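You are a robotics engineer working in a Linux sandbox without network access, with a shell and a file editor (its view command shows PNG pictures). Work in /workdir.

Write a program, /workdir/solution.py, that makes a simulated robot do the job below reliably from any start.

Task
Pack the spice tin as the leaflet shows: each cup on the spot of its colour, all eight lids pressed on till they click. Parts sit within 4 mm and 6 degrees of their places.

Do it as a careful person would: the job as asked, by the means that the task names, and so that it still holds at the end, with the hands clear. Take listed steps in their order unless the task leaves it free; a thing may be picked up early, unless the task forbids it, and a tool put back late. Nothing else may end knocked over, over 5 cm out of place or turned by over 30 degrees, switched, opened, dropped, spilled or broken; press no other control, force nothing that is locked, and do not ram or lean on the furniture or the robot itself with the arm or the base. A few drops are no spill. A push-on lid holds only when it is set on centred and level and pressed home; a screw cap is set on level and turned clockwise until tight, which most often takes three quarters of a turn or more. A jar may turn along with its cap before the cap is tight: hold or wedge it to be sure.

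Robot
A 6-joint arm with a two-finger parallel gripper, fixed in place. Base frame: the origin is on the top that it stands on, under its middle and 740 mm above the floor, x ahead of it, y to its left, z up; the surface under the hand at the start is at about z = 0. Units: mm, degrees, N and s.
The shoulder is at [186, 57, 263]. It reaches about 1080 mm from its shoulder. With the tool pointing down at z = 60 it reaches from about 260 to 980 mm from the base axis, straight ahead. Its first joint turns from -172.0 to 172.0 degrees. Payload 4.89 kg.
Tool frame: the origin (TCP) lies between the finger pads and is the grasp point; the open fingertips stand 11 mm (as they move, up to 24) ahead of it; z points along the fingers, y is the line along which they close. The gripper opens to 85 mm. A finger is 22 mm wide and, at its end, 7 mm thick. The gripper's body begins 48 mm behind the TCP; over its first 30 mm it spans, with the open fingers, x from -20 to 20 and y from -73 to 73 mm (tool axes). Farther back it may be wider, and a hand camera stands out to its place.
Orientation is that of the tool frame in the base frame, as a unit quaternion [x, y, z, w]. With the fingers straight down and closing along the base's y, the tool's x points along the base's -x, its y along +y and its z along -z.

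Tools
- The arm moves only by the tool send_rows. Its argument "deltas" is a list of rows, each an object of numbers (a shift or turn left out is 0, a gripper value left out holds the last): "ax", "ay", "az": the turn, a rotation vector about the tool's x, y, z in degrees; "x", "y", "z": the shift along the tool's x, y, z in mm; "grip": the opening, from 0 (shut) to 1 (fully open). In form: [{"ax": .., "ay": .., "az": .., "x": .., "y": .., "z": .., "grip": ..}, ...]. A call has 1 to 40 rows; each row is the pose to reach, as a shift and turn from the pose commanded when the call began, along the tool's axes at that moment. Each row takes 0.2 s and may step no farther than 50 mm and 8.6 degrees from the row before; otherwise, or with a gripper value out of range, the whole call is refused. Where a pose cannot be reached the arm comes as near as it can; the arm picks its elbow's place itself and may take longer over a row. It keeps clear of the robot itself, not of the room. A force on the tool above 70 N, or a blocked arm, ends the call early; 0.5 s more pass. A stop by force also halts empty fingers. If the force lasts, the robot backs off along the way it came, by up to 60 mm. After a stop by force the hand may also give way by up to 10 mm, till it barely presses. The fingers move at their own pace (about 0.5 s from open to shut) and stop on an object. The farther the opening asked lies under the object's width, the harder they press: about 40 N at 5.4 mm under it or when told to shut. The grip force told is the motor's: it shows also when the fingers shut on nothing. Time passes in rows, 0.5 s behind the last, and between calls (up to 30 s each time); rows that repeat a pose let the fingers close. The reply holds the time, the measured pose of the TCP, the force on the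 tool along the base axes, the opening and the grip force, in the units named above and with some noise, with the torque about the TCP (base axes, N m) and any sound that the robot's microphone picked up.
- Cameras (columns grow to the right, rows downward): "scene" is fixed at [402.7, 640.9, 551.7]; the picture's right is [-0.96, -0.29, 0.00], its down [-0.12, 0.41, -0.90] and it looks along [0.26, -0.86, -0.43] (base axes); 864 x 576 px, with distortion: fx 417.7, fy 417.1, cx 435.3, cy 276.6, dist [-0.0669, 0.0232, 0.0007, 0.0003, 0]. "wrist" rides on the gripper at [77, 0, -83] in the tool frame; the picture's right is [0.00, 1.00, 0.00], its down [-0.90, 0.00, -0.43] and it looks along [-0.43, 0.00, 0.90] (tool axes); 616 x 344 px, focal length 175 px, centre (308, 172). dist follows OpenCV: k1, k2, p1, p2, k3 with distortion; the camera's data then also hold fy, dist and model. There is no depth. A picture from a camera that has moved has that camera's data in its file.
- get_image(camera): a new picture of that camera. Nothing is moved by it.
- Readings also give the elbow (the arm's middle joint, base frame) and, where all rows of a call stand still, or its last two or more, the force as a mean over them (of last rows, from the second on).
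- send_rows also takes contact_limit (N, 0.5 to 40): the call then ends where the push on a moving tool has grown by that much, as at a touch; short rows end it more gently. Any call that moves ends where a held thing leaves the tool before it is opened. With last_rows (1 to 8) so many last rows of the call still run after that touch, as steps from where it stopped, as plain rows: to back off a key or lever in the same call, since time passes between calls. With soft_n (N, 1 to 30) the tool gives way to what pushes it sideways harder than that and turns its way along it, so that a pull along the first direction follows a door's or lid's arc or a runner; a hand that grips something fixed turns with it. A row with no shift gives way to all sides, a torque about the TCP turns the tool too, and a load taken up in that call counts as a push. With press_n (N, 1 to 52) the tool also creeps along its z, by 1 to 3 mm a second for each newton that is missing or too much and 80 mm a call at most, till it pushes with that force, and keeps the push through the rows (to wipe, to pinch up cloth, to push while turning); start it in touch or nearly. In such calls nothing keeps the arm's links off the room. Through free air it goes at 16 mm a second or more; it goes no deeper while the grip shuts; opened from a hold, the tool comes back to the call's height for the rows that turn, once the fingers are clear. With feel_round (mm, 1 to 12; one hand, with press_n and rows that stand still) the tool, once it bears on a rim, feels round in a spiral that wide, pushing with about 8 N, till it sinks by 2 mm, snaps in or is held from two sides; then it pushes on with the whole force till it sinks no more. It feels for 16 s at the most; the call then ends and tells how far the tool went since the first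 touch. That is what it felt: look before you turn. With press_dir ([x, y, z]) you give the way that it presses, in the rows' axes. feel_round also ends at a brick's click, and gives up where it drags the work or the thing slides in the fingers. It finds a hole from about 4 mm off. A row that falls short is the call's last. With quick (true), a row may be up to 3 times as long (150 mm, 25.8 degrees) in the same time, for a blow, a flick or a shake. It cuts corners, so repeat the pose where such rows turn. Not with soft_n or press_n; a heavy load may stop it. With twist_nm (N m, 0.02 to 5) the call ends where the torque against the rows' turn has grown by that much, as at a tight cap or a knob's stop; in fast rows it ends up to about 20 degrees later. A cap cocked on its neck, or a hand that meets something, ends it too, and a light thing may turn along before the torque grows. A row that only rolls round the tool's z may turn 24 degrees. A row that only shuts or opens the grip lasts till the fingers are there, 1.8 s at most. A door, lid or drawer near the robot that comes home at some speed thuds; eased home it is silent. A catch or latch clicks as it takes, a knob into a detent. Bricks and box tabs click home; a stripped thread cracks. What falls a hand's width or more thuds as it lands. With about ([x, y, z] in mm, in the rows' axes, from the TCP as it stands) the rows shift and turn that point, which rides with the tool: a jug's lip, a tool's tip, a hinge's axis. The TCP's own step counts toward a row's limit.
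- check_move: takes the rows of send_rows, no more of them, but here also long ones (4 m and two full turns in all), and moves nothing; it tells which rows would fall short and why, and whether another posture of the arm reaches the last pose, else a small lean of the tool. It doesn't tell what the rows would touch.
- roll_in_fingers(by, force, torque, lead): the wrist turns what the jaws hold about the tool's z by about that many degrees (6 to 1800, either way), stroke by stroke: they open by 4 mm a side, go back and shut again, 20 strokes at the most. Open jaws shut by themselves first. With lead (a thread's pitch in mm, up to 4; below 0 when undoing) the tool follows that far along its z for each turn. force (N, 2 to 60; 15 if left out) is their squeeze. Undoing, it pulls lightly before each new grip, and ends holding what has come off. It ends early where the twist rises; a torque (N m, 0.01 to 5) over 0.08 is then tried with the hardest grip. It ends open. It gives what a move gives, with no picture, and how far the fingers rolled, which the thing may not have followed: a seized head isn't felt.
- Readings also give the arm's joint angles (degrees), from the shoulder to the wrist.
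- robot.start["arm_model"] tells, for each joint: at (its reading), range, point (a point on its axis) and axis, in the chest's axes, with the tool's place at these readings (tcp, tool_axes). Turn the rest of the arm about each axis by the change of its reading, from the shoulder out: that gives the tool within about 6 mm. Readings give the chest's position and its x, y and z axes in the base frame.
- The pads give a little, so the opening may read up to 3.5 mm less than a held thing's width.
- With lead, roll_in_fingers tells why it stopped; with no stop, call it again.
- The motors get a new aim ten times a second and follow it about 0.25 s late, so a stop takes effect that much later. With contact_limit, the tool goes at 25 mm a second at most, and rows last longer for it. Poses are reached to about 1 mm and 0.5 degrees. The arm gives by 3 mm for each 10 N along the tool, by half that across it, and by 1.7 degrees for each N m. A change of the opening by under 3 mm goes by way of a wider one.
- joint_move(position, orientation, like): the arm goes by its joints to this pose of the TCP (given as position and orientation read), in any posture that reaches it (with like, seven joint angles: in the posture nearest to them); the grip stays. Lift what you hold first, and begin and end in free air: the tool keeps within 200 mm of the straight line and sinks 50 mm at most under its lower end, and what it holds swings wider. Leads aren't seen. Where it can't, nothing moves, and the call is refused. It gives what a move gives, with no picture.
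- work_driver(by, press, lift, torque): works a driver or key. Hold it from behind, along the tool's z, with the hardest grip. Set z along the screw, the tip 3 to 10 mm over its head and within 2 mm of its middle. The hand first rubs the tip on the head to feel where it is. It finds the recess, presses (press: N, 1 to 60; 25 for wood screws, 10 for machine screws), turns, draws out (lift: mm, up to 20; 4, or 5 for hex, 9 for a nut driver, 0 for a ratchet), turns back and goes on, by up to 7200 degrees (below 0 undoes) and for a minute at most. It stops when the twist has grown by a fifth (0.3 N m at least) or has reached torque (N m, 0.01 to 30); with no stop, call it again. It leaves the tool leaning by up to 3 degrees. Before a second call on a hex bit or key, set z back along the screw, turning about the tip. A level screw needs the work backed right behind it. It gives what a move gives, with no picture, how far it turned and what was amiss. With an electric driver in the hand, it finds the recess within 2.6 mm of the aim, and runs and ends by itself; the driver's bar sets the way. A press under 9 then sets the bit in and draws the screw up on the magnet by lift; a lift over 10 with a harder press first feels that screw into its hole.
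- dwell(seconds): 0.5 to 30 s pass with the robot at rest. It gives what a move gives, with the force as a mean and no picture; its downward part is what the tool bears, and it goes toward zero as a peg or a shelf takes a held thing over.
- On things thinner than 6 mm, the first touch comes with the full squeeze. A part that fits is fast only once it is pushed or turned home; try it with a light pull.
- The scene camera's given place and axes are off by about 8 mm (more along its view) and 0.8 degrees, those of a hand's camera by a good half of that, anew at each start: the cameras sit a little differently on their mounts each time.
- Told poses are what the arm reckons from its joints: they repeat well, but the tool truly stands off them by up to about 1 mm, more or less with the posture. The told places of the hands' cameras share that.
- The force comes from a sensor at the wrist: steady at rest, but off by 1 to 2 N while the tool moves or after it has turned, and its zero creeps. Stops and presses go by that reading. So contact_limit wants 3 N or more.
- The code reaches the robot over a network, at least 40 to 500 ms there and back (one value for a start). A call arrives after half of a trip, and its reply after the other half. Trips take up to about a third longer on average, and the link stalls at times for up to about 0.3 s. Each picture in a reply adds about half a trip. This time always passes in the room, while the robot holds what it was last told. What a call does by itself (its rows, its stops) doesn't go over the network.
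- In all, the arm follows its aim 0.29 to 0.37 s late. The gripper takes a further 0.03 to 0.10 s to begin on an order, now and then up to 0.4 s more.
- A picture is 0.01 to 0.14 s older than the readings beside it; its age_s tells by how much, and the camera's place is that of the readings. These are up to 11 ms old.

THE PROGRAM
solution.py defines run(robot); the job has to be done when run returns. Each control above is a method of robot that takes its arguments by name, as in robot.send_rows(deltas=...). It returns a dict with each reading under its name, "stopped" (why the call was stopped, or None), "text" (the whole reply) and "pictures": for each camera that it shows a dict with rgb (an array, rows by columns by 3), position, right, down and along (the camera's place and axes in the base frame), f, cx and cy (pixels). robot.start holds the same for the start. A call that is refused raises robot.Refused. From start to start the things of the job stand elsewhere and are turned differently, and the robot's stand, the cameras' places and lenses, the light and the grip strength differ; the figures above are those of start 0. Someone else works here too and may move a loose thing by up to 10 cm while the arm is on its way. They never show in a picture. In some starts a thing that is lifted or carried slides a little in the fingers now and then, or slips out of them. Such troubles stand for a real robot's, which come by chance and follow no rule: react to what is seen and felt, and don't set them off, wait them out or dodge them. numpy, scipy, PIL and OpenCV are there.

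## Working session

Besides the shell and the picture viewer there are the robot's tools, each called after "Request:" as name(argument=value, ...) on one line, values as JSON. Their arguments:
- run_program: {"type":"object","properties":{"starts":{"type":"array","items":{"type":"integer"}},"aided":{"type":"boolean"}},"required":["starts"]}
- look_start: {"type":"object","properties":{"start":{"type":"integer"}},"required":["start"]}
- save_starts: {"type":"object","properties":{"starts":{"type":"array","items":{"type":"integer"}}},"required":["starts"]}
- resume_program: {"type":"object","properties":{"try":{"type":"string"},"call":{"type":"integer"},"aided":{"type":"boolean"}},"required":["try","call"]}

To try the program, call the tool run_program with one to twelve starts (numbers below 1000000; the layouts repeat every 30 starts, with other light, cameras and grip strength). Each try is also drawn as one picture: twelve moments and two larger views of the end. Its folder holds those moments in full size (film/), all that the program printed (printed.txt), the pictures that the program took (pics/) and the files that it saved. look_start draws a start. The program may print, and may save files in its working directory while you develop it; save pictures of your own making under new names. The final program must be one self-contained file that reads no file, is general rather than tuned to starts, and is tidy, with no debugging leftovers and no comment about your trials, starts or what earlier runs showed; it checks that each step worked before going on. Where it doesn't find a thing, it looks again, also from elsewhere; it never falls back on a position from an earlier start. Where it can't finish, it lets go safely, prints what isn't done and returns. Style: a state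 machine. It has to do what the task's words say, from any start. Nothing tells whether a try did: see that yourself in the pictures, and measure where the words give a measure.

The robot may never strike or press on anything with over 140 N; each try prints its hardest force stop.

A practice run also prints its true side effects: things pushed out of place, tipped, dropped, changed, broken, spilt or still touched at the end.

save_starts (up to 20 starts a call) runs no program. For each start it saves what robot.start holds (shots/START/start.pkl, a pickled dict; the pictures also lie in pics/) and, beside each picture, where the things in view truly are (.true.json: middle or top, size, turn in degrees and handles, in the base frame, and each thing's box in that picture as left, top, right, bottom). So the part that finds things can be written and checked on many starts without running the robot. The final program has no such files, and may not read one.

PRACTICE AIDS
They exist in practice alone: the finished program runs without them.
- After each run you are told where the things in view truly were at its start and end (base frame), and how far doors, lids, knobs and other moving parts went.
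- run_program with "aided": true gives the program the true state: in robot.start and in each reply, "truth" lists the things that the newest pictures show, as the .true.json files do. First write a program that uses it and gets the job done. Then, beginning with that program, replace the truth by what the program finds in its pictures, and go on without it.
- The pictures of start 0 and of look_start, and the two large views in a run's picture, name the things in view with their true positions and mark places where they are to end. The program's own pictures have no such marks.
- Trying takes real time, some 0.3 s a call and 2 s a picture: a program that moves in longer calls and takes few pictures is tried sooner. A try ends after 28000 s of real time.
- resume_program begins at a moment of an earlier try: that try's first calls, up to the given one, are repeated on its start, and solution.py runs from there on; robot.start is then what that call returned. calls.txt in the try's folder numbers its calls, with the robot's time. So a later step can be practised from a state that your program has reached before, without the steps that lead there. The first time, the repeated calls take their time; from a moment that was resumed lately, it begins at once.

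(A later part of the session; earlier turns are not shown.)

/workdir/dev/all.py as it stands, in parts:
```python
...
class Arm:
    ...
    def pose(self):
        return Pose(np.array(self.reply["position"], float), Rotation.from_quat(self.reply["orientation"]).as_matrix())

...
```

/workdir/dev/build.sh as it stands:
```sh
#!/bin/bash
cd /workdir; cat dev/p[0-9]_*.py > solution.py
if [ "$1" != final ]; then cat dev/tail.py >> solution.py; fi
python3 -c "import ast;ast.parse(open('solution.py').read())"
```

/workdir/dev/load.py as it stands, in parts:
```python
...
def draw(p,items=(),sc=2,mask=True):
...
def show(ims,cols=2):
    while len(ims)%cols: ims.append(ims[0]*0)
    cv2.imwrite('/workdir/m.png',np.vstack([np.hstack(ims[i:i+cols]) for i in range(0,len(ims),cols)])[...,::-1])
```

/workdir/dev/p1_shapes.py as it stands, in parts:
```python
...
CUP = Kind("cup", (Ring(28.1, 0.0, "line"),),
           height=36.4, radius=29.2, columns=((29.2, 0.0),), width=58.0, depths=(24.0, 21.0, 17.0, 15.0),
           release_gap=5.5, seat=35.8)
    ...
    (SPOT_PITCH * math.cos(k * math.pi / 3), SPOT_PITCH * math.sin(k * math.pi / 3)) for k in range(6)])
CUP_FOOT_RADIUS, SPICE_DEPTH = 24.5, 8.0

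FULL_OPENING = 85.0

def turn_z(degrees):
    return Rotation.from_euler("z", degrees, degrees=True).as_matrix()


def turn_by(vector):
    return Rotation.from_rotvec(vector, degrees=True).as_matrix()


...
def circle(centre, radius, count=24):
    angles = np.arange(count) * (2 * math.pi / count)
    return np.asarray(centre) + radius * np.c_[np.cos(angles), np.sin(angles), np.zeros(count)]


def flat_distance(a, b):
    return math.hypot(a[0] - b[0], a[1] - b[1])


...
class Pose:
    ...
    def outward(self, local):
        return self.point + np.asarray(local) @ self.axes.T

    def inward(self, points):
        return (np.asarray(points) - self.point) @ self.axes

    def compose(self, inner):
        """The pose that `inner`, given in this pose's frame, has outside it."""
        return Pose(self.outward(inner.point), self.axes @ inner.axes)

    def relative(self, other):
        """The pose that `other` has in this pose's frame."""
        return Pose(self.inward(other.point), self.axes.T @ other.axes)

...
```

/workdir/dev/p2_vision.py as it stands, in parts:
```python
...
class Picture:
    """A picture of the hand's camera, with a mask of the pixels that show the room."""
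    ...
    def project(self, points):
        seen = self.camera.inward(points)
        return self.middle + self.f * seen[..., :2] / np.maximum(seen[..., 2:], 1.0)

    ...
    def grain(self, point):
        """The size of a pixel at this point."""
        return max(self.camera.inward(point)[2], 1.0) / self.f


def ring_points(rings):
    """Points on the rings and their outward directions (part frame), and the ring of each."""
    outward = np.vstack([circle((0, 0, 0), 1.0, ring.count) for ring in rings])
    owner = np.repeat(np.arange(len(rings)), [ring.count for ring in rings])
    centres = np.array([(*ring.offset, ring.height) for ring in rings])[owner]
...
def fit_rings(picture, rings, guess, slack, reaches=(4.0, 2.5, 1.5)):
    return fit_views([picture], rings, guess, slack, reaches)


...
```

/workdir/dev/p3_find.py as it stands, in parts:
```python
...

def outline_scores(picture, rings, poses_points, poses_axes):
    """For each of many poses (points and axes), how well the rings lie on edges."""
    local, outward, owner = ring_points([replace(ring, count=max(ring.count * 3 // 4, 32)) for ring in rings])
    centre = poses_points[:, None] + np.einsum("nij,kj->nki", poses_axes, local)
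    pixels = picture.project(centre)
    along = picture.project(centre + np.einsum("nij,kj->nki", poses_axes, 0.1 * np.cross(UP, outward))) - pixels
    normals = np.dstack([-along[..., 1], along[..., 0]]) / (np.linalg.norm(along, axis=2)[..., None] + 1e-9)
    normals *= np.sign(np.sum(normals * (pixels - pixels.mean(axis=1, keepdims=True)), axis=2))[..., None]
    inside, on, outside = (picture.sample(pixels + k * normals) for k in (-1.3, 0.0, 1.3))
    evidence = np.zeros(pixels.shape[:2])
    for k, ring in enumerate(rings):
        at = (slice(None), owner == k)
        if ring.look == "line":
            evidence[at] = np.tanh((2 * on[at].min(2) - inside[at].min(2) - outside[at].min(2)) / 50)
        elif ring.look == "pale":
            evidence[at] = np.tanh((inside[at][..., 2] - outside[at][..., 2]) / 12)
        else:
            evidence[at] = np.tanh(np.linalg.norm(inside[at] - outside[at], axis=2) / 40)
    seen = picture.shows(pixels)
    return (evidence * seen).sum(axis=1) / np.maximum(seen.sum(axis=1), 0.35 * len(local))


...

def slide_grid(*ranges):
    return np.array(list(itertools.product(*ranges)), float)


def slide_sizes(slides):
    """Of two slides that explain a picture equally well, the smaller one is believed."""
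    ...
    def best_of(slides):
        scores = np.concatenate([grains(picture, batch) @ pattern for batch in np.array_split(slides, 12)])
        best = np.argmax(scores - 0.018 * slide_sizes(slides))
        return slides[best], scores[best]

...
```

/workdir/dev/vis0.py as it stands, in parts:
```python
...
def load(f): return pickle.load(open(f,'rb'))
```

View /workdir/runs/025_start3694/film.png

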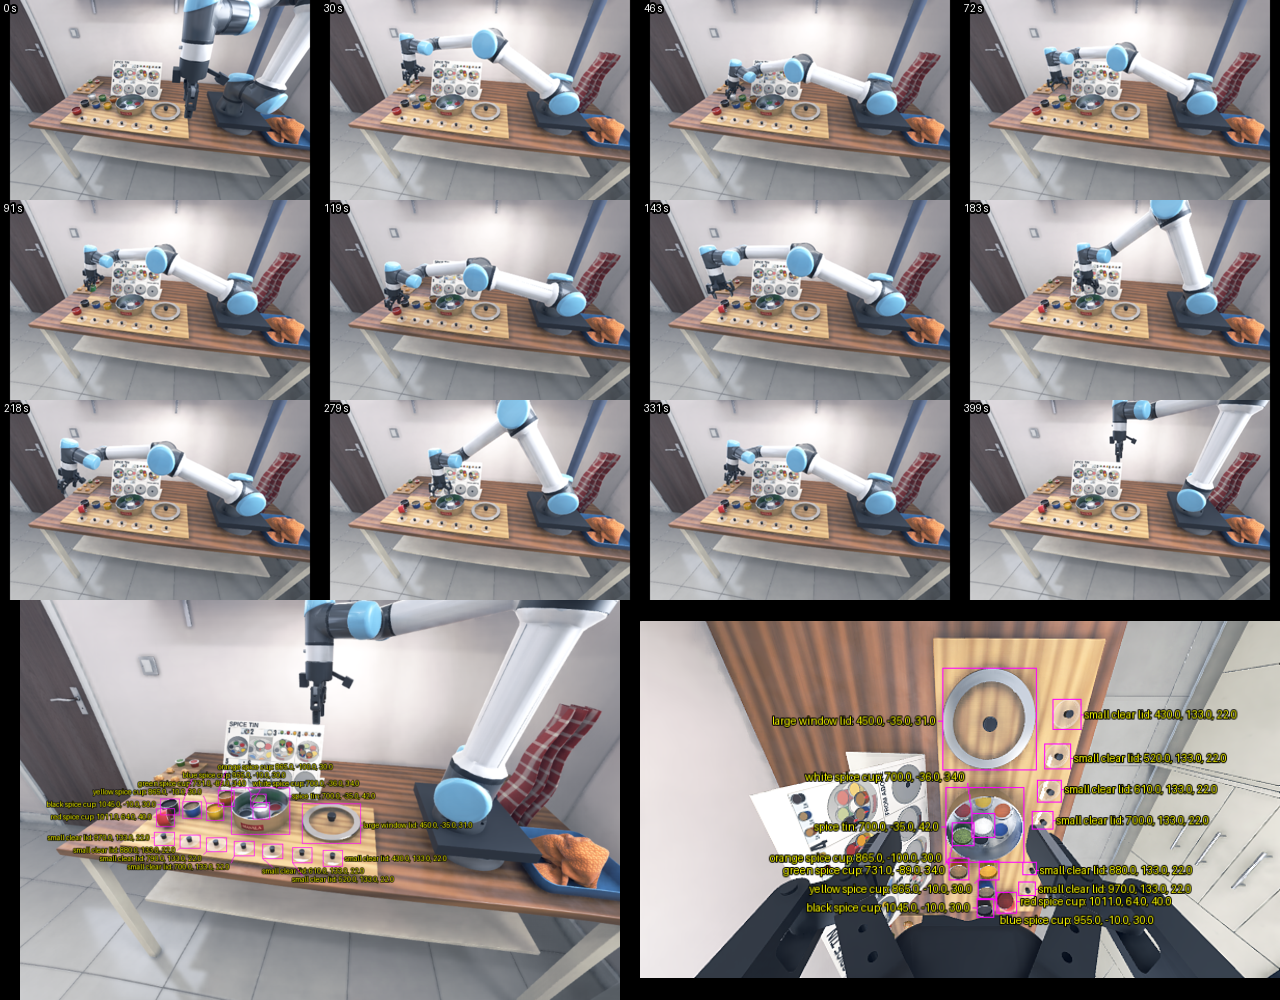

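```bash
cd /workdir; ls runs/025_start3694 runs/025_start3694/film; sed -n 36,135p runs/025_start3694/calls.txt | cut -c1-200
```

```text
runs/025_start3694:
calls.txt
film
film.png
pics
printed.txt
solution.py

runs/025_start3694/film:
00_0s.png
01_30s.png
02_46s.png
03_72s.png
04_91s.png
05_119s.png
06_143s.png
07_183s.png
08_218s.png
09_279s.png
10_331s.png
11_399s.png
36 67.2 s send_rows
37 68.7 s send_rows
38 68.9 s get_image
39 72.2 s send_rows
40 72.3 s get_image
41 74.6 s send_rows
42 74.8 s get_image
43 76.2 s send_rows
44 79.0 s send_rows
45 79.1 s get_image
46 82.2 s send_rows
47 82.4 s get_image
48 84.5 s send_rows
49 84.7 s get_image
50 87.8 s send_rows
51 89.3 s send_rows
52 89.5 s get_image
53 91.3 s send_rows
54 94.3 s send_rows
55 94.4 s get_image
56 98.0 s send_rows
57 102.1 s send_rows
58 105.3 s send_rows
59 106.8 s send_rows
60 108.8 s send_rows
61 110.1 s send_rows
62 111.4 s send_rows
63 111.6 s get_image
64 116.2 s send_rows
65 116.3 s get_image
66 118.7 s send_rows
67 118.9 s get_image
68 121.3 s send_rows
69 122.9 s send_rows
70 123.0 s get_image
71 124.8 s send_rows
72 125.8 s send_rows
73 127.0 s send_rows
74 127.2 s get_image
75 131.0 s send_rows
76 134.9 s send_rows
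77 135.0 s get_image
78 142.6 s send_rows
79 144.5 s send_rows
80 144.7 s get_image
81 150.7 s send_rows
82 150.8 s get_image
83 154.2 s send_rows
84 154.3 s get_image
85 158.2 s send_rows
86 158.3 s get_image
87 163.6 s send_rows
88 165.5 s send_rows
89 165.7 s get_image
90 171.5 s send_rows
91 173.4 s send_rows
92 173.6 s get_image
93 181.4 s send_rows
94 183.4 s send_rows
95 183.6 s get_image
96 190.1 s send_rows
97 190.2 s get_image
98 194.1 s send_rows
99 194.3 s get_image
100 199.5 s send_rows
101 201.4 s send_rows
102 201.6 s get_image
103 206.1 s send_rows
104 206.2 s get_image
105 210.7 s send_rows
106 210.8 s get_image
107 214.0 s send_rows
108 214.1 s get_image
109 217.7 s send_rows
110 217.8 s get_image
111 222.4 s send_rows
112 222.6 s get_image
113 225.8 s send_rows
114 226.0 s get_image
115 229.9 s send_rows
116 230.1 s get_image
117 234.7 s send_rows
118 234.9 s get_image
119 239.3 s send_rows
120 239.5 s get_image
121 243.0 s send_rows
122 243.2 s get_image
123 247.0 s send_rows
124 247.2 s get_image
125 252.4 s send_rows
126 254.3 s send_rows
127 254.5 s get_image
128 258.9 s send_rows
129 259.1 s get_image
130 263.2 s send_rows
131 263.4 s get_image
132 268.1 s send_rows
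133 268.3 s get_image
134 272.3 s send_rows
135 272.5 s get_image
```

```bash
cd /workdir; ls runs/025_start3694/pics | grep png | head -45 | tr '\n' ' '; cat runs/025_start3694/pics/$(ls runs/025_start3694/pics | grep json | sed -n 30p) | head -c 900; python3 - <<'E'
import glob,cv2,numpy as np,json,os
fs=sorted(glob.glob('/workdir/runs/025_start3694/pics/*_wrist.png'))
sel=fs[17:41]
ims=[]
for f in sel:
    im=cv2.imread(f); j=json.load(open(f[:-4]+'.json'))
    cv2.putText(im,os.path.basename(f)[:3]+' '+str(np.round(j['position']).astype(int).tolist()),(5,20),0,0.6,(0,255,255),2); ims.append(im)
ims=ims[3:18]
cv2.imwrite('/workdir/m.png',np.vstack([np.hstack(ims[i:i+3]) for i in range(0,15,3)]))
E
```

```text
000_scene.png 000_wrist.png 003_wrist.png 006_wrist.png 008_wrist.png 010_wrist.png 013_wrist.png 015_wrist.png 019_wrist.png 022_wrist.png 024_wrist.png 028_wrist.png 030_wrist.png 034_wrist.png 038_wrist.png 048_wrist.png 051_wrist.png 053_wrist.png 057_wrist.png 059_wrist.png 062_wrist.png 065_wrist.png 069_wrist.png 080_wrist.png 082_wrist.png 085_wrist.png 088_wrist.png 093_wrist.png 097_wrist.png 101_wrist.png 104_wrist.png 106_wrist.png 108_wrist.png 112_wrist.png 116_wrist.png 120_wrist.png 122_wrist.png 125_wrist.png 128_wrist.png 131_wrist.png 133_wrist.png 135_wrist.png 138_wrist.png 140_wrist.png 142_wrist.png {"position": [970.5, 146.8, 236.4], "right": [0.985, -0.1728, 0.0014], "down": [-0.1564, -0.8881, 0.4322], "along": [-0.0734, -0.4258, -0.9019], "f": 174.7, "cx": 308.0, "cy": 172.0, "age_s": 0.04}
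```

View /workdir/m.png

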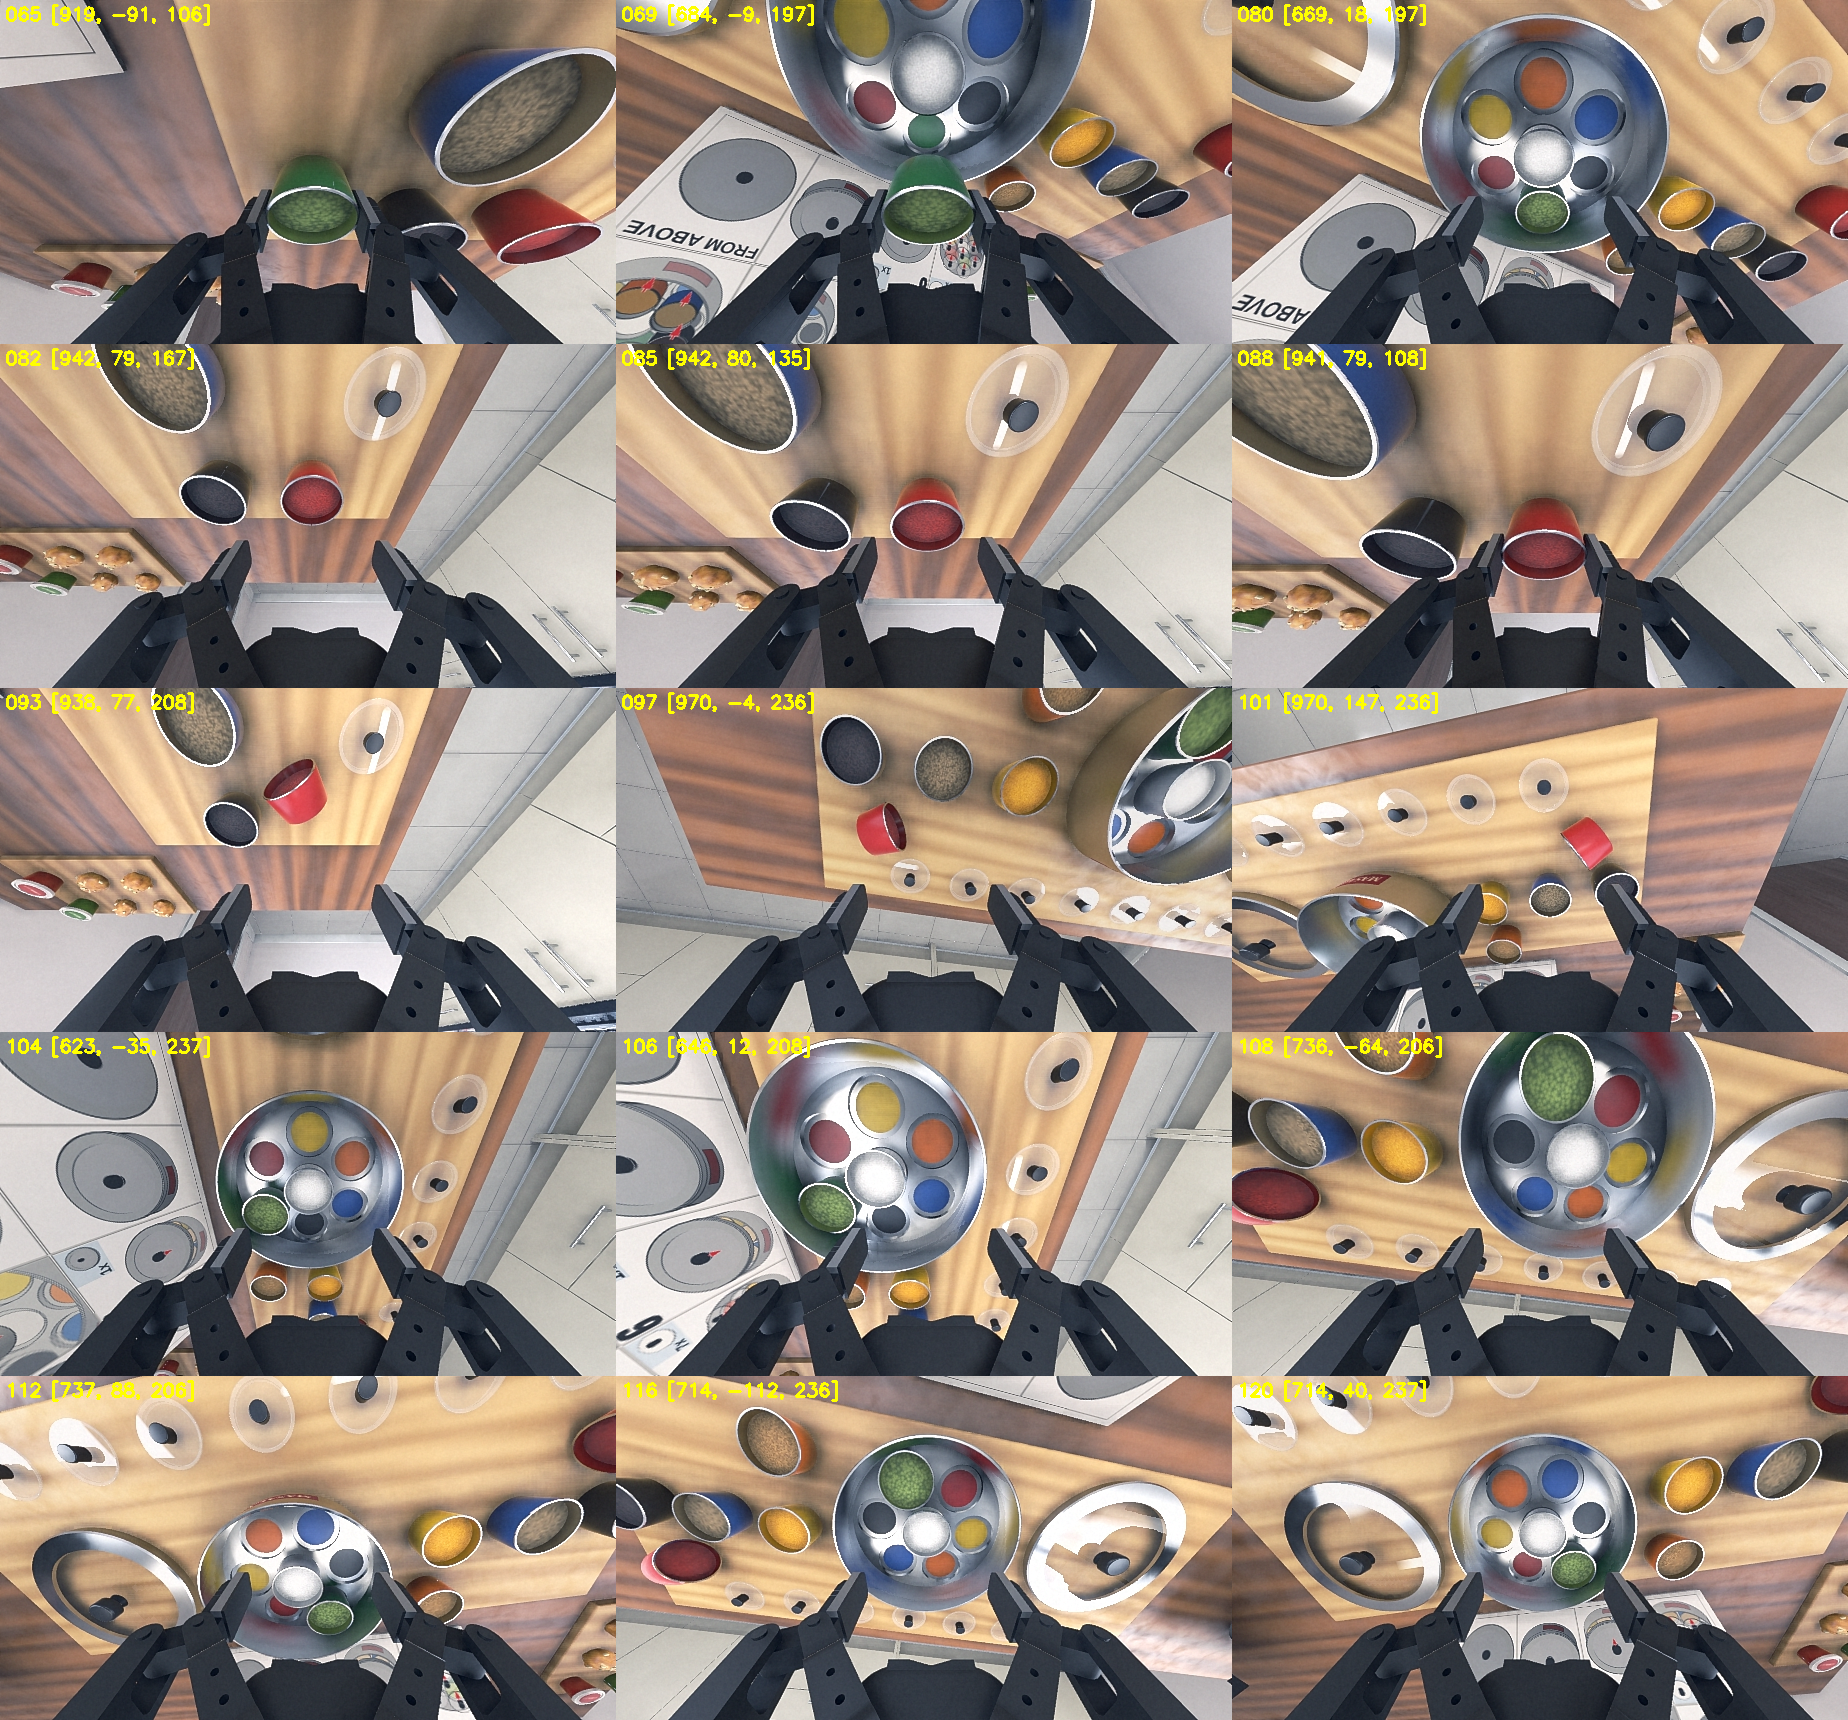

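```bash
cd /workdir; dev/build.sh
```

```text
(no output)
```

Request:
run_program(starts=[3694], aided=true)

```text
start 3694: the program ran to its end; ended at 537 s after 311 calls; force stops 0; side effects: none; picture: runs/026_start3694/film.png
truly, at the start (base frame, mm): spice tin middle [700.0, -35.0, 42.0], turned -180.0 degrees; white spice cup middle [1045.0, -100.0, 30.0], turned -180.0 degrees; yellow spice cup middle [865.0, -10.0, 30.0], turned -180.0 degrees; red spice cup middle [1045.0, 80.0, 30.0], turned -180.0 degrees; green spice cup middle [955.0, -100.0, 30.0], turned -180.0 degrees; black spice cup middle [1045.0, -10.0, 30.0], turned -180.0 degrees; blue spice cup middle [955.0, -10.0, 30.0], turned -180.0 degrees; orange spice cup middle [865.0, -100.0, 30.0], turned -180.0 degrees; small clear lid middle [970.0, 133.0, 22.0], turned -180.0 degrees; small clear lid middle [880.0, 133.0, 22.0], turned -180.0 degrees; small clear lid middle [790.0, 133.0, 22.0], turned -180.0 degrees; small clear lid middle [700.0, 133.0, 22.0], turned -180.0 degrees; small clear lid middle [610.0, 133.0, 22.0], turned -180.0 degrees; small clear lid middle [520.0, 133.0, 22.0], turned -180.0 degrees; small clear lid middle [430.0, 133.0, 22.0], turned -180.0 degrees; large window lid middle [450.0, -35.0, 31.0], turned 180.0 degrees
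truly, at the end (base frame, mm): spice tin middle [700.0, -35.0, 42.0], turned 180.0 degrees; white spice cup middle [702.0, -35.0, 34.0], turned 179.0 degrees; yellow spice cup middle [637.0, -36.0, 34.0], turned -179.0 degrees; red spice cup middle [670.0, -89.0, 34.0], turned 40.0 degrees; green spice cup middle [732.0, -89.0, 34.0], turned -142.0 degrees; black spice cup middle [764.0, -36.0, 34.0], turned 179.0 degrees; blue spice cup middle [733.0, 19.0, 34.0], turned -179.0 degrees; orange spice cup middle [670.0, 19.0, 34.0], turned -178.0 degrees; small clear lid middle [733.0, 19.0, 58.0], turned -180.0 degrees; small clear lid middle [637.0, -36.0, 58.0], turned -172.0 degrees; small clear lid middle [732.0, -89.0, 58.0], turned -180.0 degrees; small clear lid middle [702.0, -35.0, 58.0], turned -180.0 degrees; small clear lid middle [670.0, -89.0, 58.0], turned 180.0 degrees; small clear lid middle [670.0, 19.0, 58.0], turned -179.0 degrees; small clear lid middle [764.0, -36.0, 58.0], turned 180.0 degrees; large window lid middle [700.0, -35.0, 81.0], turned -180.0 degrees
The tin is packed: seven cups on their spots, and all eight lids clicked. cpu 61
```

```bash
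cd /workdir; cp dev/old/v5_final.py solution.py; grep -n -B3 -A6 -E "recover|set_aside|miss" runs/026_start3694/trace.txt | cut -c1-190 | head -60; grep mount runs/026_start3694/trace.txt | cut -c1-120; cat dev/slides.py | head -30; grep -h -B3 "recover>" runs/01[249]_start*/trace.txt | grep -c "left\|recover>"
```

```text
13- 38 locate>take at [ 955.  -100.3   49.2] tilt 0 true [ 955. -100.   30.] head -60->-60 lean 0 hold [-3.   0.  -4.5] depth 24 open 73.0
14- 40 take>carry 
15-     [46] [952.7 -97.5 133.6] w 0.0 lim None ['stopped in row 5: the held thing left the tool']
16: 45 carry>recover 
17: 46 recover>search 
18- 46 search>locate 
19- 48 locate>take at [976.7 -65.1  49.2] tilt 0 true [977. -65.  30.] head -60->-60 lean 8 hold [ 0.   0.  -4.8] depth 24 open 73.0
20- 50 take>carry 
21- 55 carry>line_up 
22- 57 line_up>set_down slid [ 0.3 -0.5  0.1] tilt 0.0 w 57.7 est-true [-0.4  0.   2. ] tt 0 tin-true [ 0.2 -0.4] gap 3.4
23-     [61] [732.5 -89.7  49.4] w 57.7 lim 4.0 ['stopped in row 10: TOUCH']
--
97-210 locate>take at [879.8 132.7  32.8] tilt 0 true [880. 133.  22.] head 0->0 lean 0 hold [ 0.   0.  12.5] depth 12 open 30.5
98-212 take>carry 
99-     [218] [879.1 132.  122.8] w 0.0 lim None ['stopped in row 2: the held thing left the tool']
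100:216 carry>recover 
101:218 recover>search 
102-218 search>locate 
103-220 locate>take at [881.1 130.6  32.8] tilt 0 true [881. 131.  22.] head 0->0 lean 0 hold [ 0.   0.  12.5] depth 12 open 30.5
104-222 take>carry 
105-226 carry>line_up 
106-228 line_up>set_down slid [-0.1 -0.8 -1.9] tilt 1.7 w 15.6 est-true [ 0.2 -0.2  0.4] tt 1 tin-true [-0.2 -0.6] gap 1.4
107-     [232] [638.  -35.3  80.3] w 15.6 lim 4.0 ['stopped in row 11: TOUCH']
  3 calibrate_camera>survey mount [-2.19, 6.1, -3.19, 0.53, -0.16, -0.04] tin [700.1 -35.4  17.5] {'white': 0, 'black': 
exec(open('/workdir/dev/lg.py').read())
for d in sys.argv[1:]:
    L=Log(d); row=[]
    for kind,g,hs,hold,name in episodes(L):
        if not hs: continue
        p=L.pic(g); q=L.pic(hs[0]); a=true_part(p,kind); b=true_part(q,kind)
        dd=q.tool.inward(b['centre'])-hold.outward((0,0,-kind.height/2))
        ws=[L.L[n][2]['gripper_width'] for n in range(g-1 if kind is CUP else g+2,hs[0]) if L.L[n][0]=='send_rows']
        if np.abs(dd-(0,0,1)).max()>1.9 or b['tilt']>1: print(d[5:],name,hold.point,'d',dd,a['tilt'],b['tilt'],ws)
20
```

```bash
cd /workdir; python3 - <<'E'
p='dev/p3_find.py'; s=open(p).read()
s=s.replace('''def outline_scores(''','''def find_lying(picture, near, span):
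    """Fits to what may be cups on their sides, with their mouths toward the camera; surest first."""
    pale = picture.rgb.min(axis=2)
    lines = (cv2.GaussianBlur(pale, (0, 0), 0.7) - cv2.GaussianBlur(pale, (0, 0), 2.0) > 6.0) & (picture.clear > 0)
    closeness = np.exp(-cv2.distanceTransform(np.uint8(~lines), cv2.DIST_L2, 3) / 3.0)
    line = np.arange(-span, span, 3.0)
    tops, guesses = near + grid(line, line, [0.0]), []
    for bearing in range(0, 360, 8):
        axes = turn_z(bearing) @ turn_by((0.0, LYING_TILT, 0.0))
        rims = tops[:, None] + circle((0, 0, 0), CUP.rings[0].radius) @ axes.T
        scores = cv2.remap(closeness, picture.project(rims).astype(np.float32), None, cv2.INTER_LINEAR).mean(axis=1)
        scores *= picture.facing(tops, axes[:, 2]) > 0.22
        guesses += [(scores[k], Pose(tops[k], axes)) for k in np.argsort(-scores)[:6]]
    fits = [fit_rings(picture, CUP.rings, guess, (3, 3, 0.3, 0, 0, 5))
            for _, guess in sorted(guesses, key=lambda pair: -pair[0])[:60]]
    return sorted((fit for fit in fits if picture.facing(fit.pose.point, fit.pose.axes[:, 2]) > 0.22),
                  key=lambda fit: -fit.support[0])


def outline_scores(''')
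s=s.replace('''def slide_grid(*ranges):
    return np.array(list(itertools.product(*ranges)), float)


''','').replace("slide_grid(","grid(")
s=s.replace('''    slide, likeness = best_of(grid(np.arange(-8, 8.1, 0.8), (-0.8, 0, 0.8), np.arange(-5.6, 14.5, 0.8),
                                         [0], np.arange(-15, 15.1, 3.0), [0]))''','''    slide, likeness = best_of(grid(np.arange(-8, 8.1, 0.8), (-0.8, 0, 0.8), np.arange(-5.6, 14.5, 0.8),
                                   [0], np.arange(-15, 15.1, 3.0), [0]))''')
open(p,'w').write(s)
p='dev/p1_shapes.py'; s=open(p).read()
s=s.replace('''def flat_distance(''','''def grid(*ranges):
    return np.array(list(itertools.product(*ranges)), float)


def flat_distance(''')
s=s.replace('''CUP_FOOT_RADIUS, SPICE_DEPTH = 24.5, 8.0
''','''CUP_FOOT_RADIUS, SPICE_DEPTH = 24.5, 8.0
LYING_TILT = 83.0  # of a cup on its side
''')
open(p,'w').write(s)
p='dev/p2_vision.py'; s=open(p).read()
s=s.replace('''        return max(self.camera.inward(point)[2], 1.0) / self.f
''','''        return max(self.camera.inward(point)[2], 1.0) / self.f

    def facing(self, points, normal):
        """The cosine between a normal and the way from the points to the camera."""
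        toward = self.camera.point - points
        return toward @ normal / np.linalg.norm(toward, axis=-1)
''')
open(p,'w').write(s)
E
cat > dev/t23.py <<'E'
exec(open('/workdir/dev/load.py').read())
import json
from PIL import Image
L=pickle.load(open('runs/026_start3694/log.pkl','rb'))
mount=np.array([-2.19, 6.1, -3.19, 0.53, -0.16, -0.04])
s=L[0][2]; tool=Pose(np.array(s['position']),Rotation.from_quat(s['orientation']).as_matrix())
rel=Picture(s['pictures']['wrist'],mount,tool,85).told.relative(tool)
def pic(f):
    j=json.load(open(f[:-4]+'.json')); j['rgb']=np.array(Image.open(f).convert('RGB'))
    told=Pose(np.array(j['position']),np.c_[j['right'],j['down'],j['along']])
    return Picture(j,mount,told.compose(rel),85.)
ims=[]
for f in sorted(glob.glob('runs/025_start3694/pics/*_wrist.png'))[25:]:
    p=pic(f)
    if flat_distance(p.tool.point,(1011,64))>200: continue
    t=time.time(); fits=find_lying(p,np.r_[p.tool.point[:2],12.8+29],150.)
    out=[]
    for q in fits:
        if all(flat_distance(q.pose.point,o.pose.point)>15 for o in out) and q.support[0]>.6: out.append(q)
    print(f[-13:-10],p.tool.point,round(time.time()-t,1),[(np.round(q.pose.outward((0,0,-18.2))).tolist(),round(math.degrees(math.atan2(q.pose.axes[1,2],q.pose.axes[0,2]))),float(round(q.support[0],2)),float(round(q.in_view[0],2)),float(round(p.facing(q.pose.point,q.pose.axes[:,2]),2)),round(float(p.grain(q.pose.point)),1)) for q in out[:4]])
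    ims.append(draw(p,[(CUP.rings,q.pose) for q in out if q.support[0]>.77],sc=1))
show(ims[:12],3)
E
python3 dev/t23.py
```

```text
088 [1040.74   79.49   52.84] 1.4 [([1066.0, 135.0, 40.0], -83, 0.62, 0.95, 0.23, 0.8)]
093 [1037.1    77.37  152.65] 1.6 [([1012.0, 63.0, 40.0], -153, 0.83, 1.0, 0.34, 0.9), ([1057.0, -21.0, 40.0], 132, 0.7, 1.0, 0.69, 1.1)]
097 [956.65  71.44 152.66] 1.3 [([1011.0, 64.0, 40.0], -150, 0.77, 1.0, 0.34, 1.2)]
101 [957.68  70.42 152.94] 1.3 [([953.0, -26.0, 40.0], 78, 0.75, 1.0, 0.69, 1.4)]
131 [959.72 -49.63 203.51] 1.4 [([1060.0, -7.0, 40.0], -160, 0.8, 1.0, 0.68, 1.7), ([1011.0, 64.0, 40.0], -149, 0.73, 1.0, 0.65, 1.5), ([916.0, -213.0, 40.0], 119, 0.61, 1.0, 0.6, 1.3)]
138 [1036.46   76.77  202.5 ] 1.5 [([1011.0, 63.0, 40.0], -153, 0.78, 1.0, 0.32, 1.1)]
145 [1026.59 -123.55  203.25] 1.0 [([1057.0, 0.0, 40.0], -144, 0.81, 1.0, 0.67, 1.4)]
149 [958.89 -51.52 162.79] 1.0 [([1061.0, -7.0, 40.0], -176, 0.77, 1.0, 0.69, 1.5)]
152 [993.08  49.96 123.47] 1.0 [([1063.0, -18.0, 40.0], 157, 1.0, 0.77, 0.77, 1.2), ([1012.0, 63.0, 40.0], -154, 0.75, 1.0, 0.55, 1.0)]
154 [952.34  47.78 123.68] 1.0 [([1011.0, 64.0, 40.0], -150, 0.78, 1.0, 0.44, 1.1), ([882.0, 131.0, 40.0], -76, 0.61, 0.8, 0.74, 1.2)]
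157 [953.27  47.42 123.48] 1.2 [([954.0, -25.0, 40.0], 79, 0.73, 1.0, 0.69, 1.2), ([867.0, -93.0, 40.0], 65, 0.61, 1.0, 0.85, 1.4)]
172 [1036.01   76.04  163.44] 1.0 [([1011.0, 63.0, 40.0], -153, 0.81, 1.0, 0.33, 1.0), ([1057.0, -19.0, 40.0], 139, 0.81, 1.0, 0.68, 1.2)]
174 [1060.57   86.67  185.97] 1.0 [([1011.0, 63.0, 40.0], -153, 0.8, 1.0, 0.23, 0.9)]
178 [941.03  75.74 184.96] 1.0 [([1011.0, 65.0, 40.0], -150, 0.7, 1.0, 0.36, 1.3)]
181 [941.98  75.16 184.9 ] 1.3 [([1053.0, -26.0, 40.0], 115, 0.86, 0.77, 0.71, 1.5), ([856.0, -24.0, 40.0], 49, 0.8, 1.0, 0.69, 1.6), ([955.0, -25.0, 40.0], 94, 0.78, 1.0, 0.65, 1.6)]
196 [1026.03 -124.22  162.45] 1.6 [([1060.0, 4.0, 40.0], -135, 1.0, 1.0, 0.76, 1.2)]
200 [958.18 -51.34 241.83] 1.2 [([1011.0, 64.0, 40.0], -148, 0.72, 1.0, 0.6, 1.7), ([1059.0, -7.0, 40.0], -162, 0.66, 1.0, 0.63, 1.9), ([868.0, -219.0, 40.0], 110, 0.61, 1.0, 0.53, 1.3)]
215 [1036.4    75.85  242.07] 1.6 [([1011.0, 63.0, 40.0], -153, 0.84, 1.0, 0.29, 1.2)]
221 [1025.42 -124.7   243.54] 1.5 [([1056.0, -0.0, 40.0], -136, 0.66, 1.0, 0.64, 1.5)]
```

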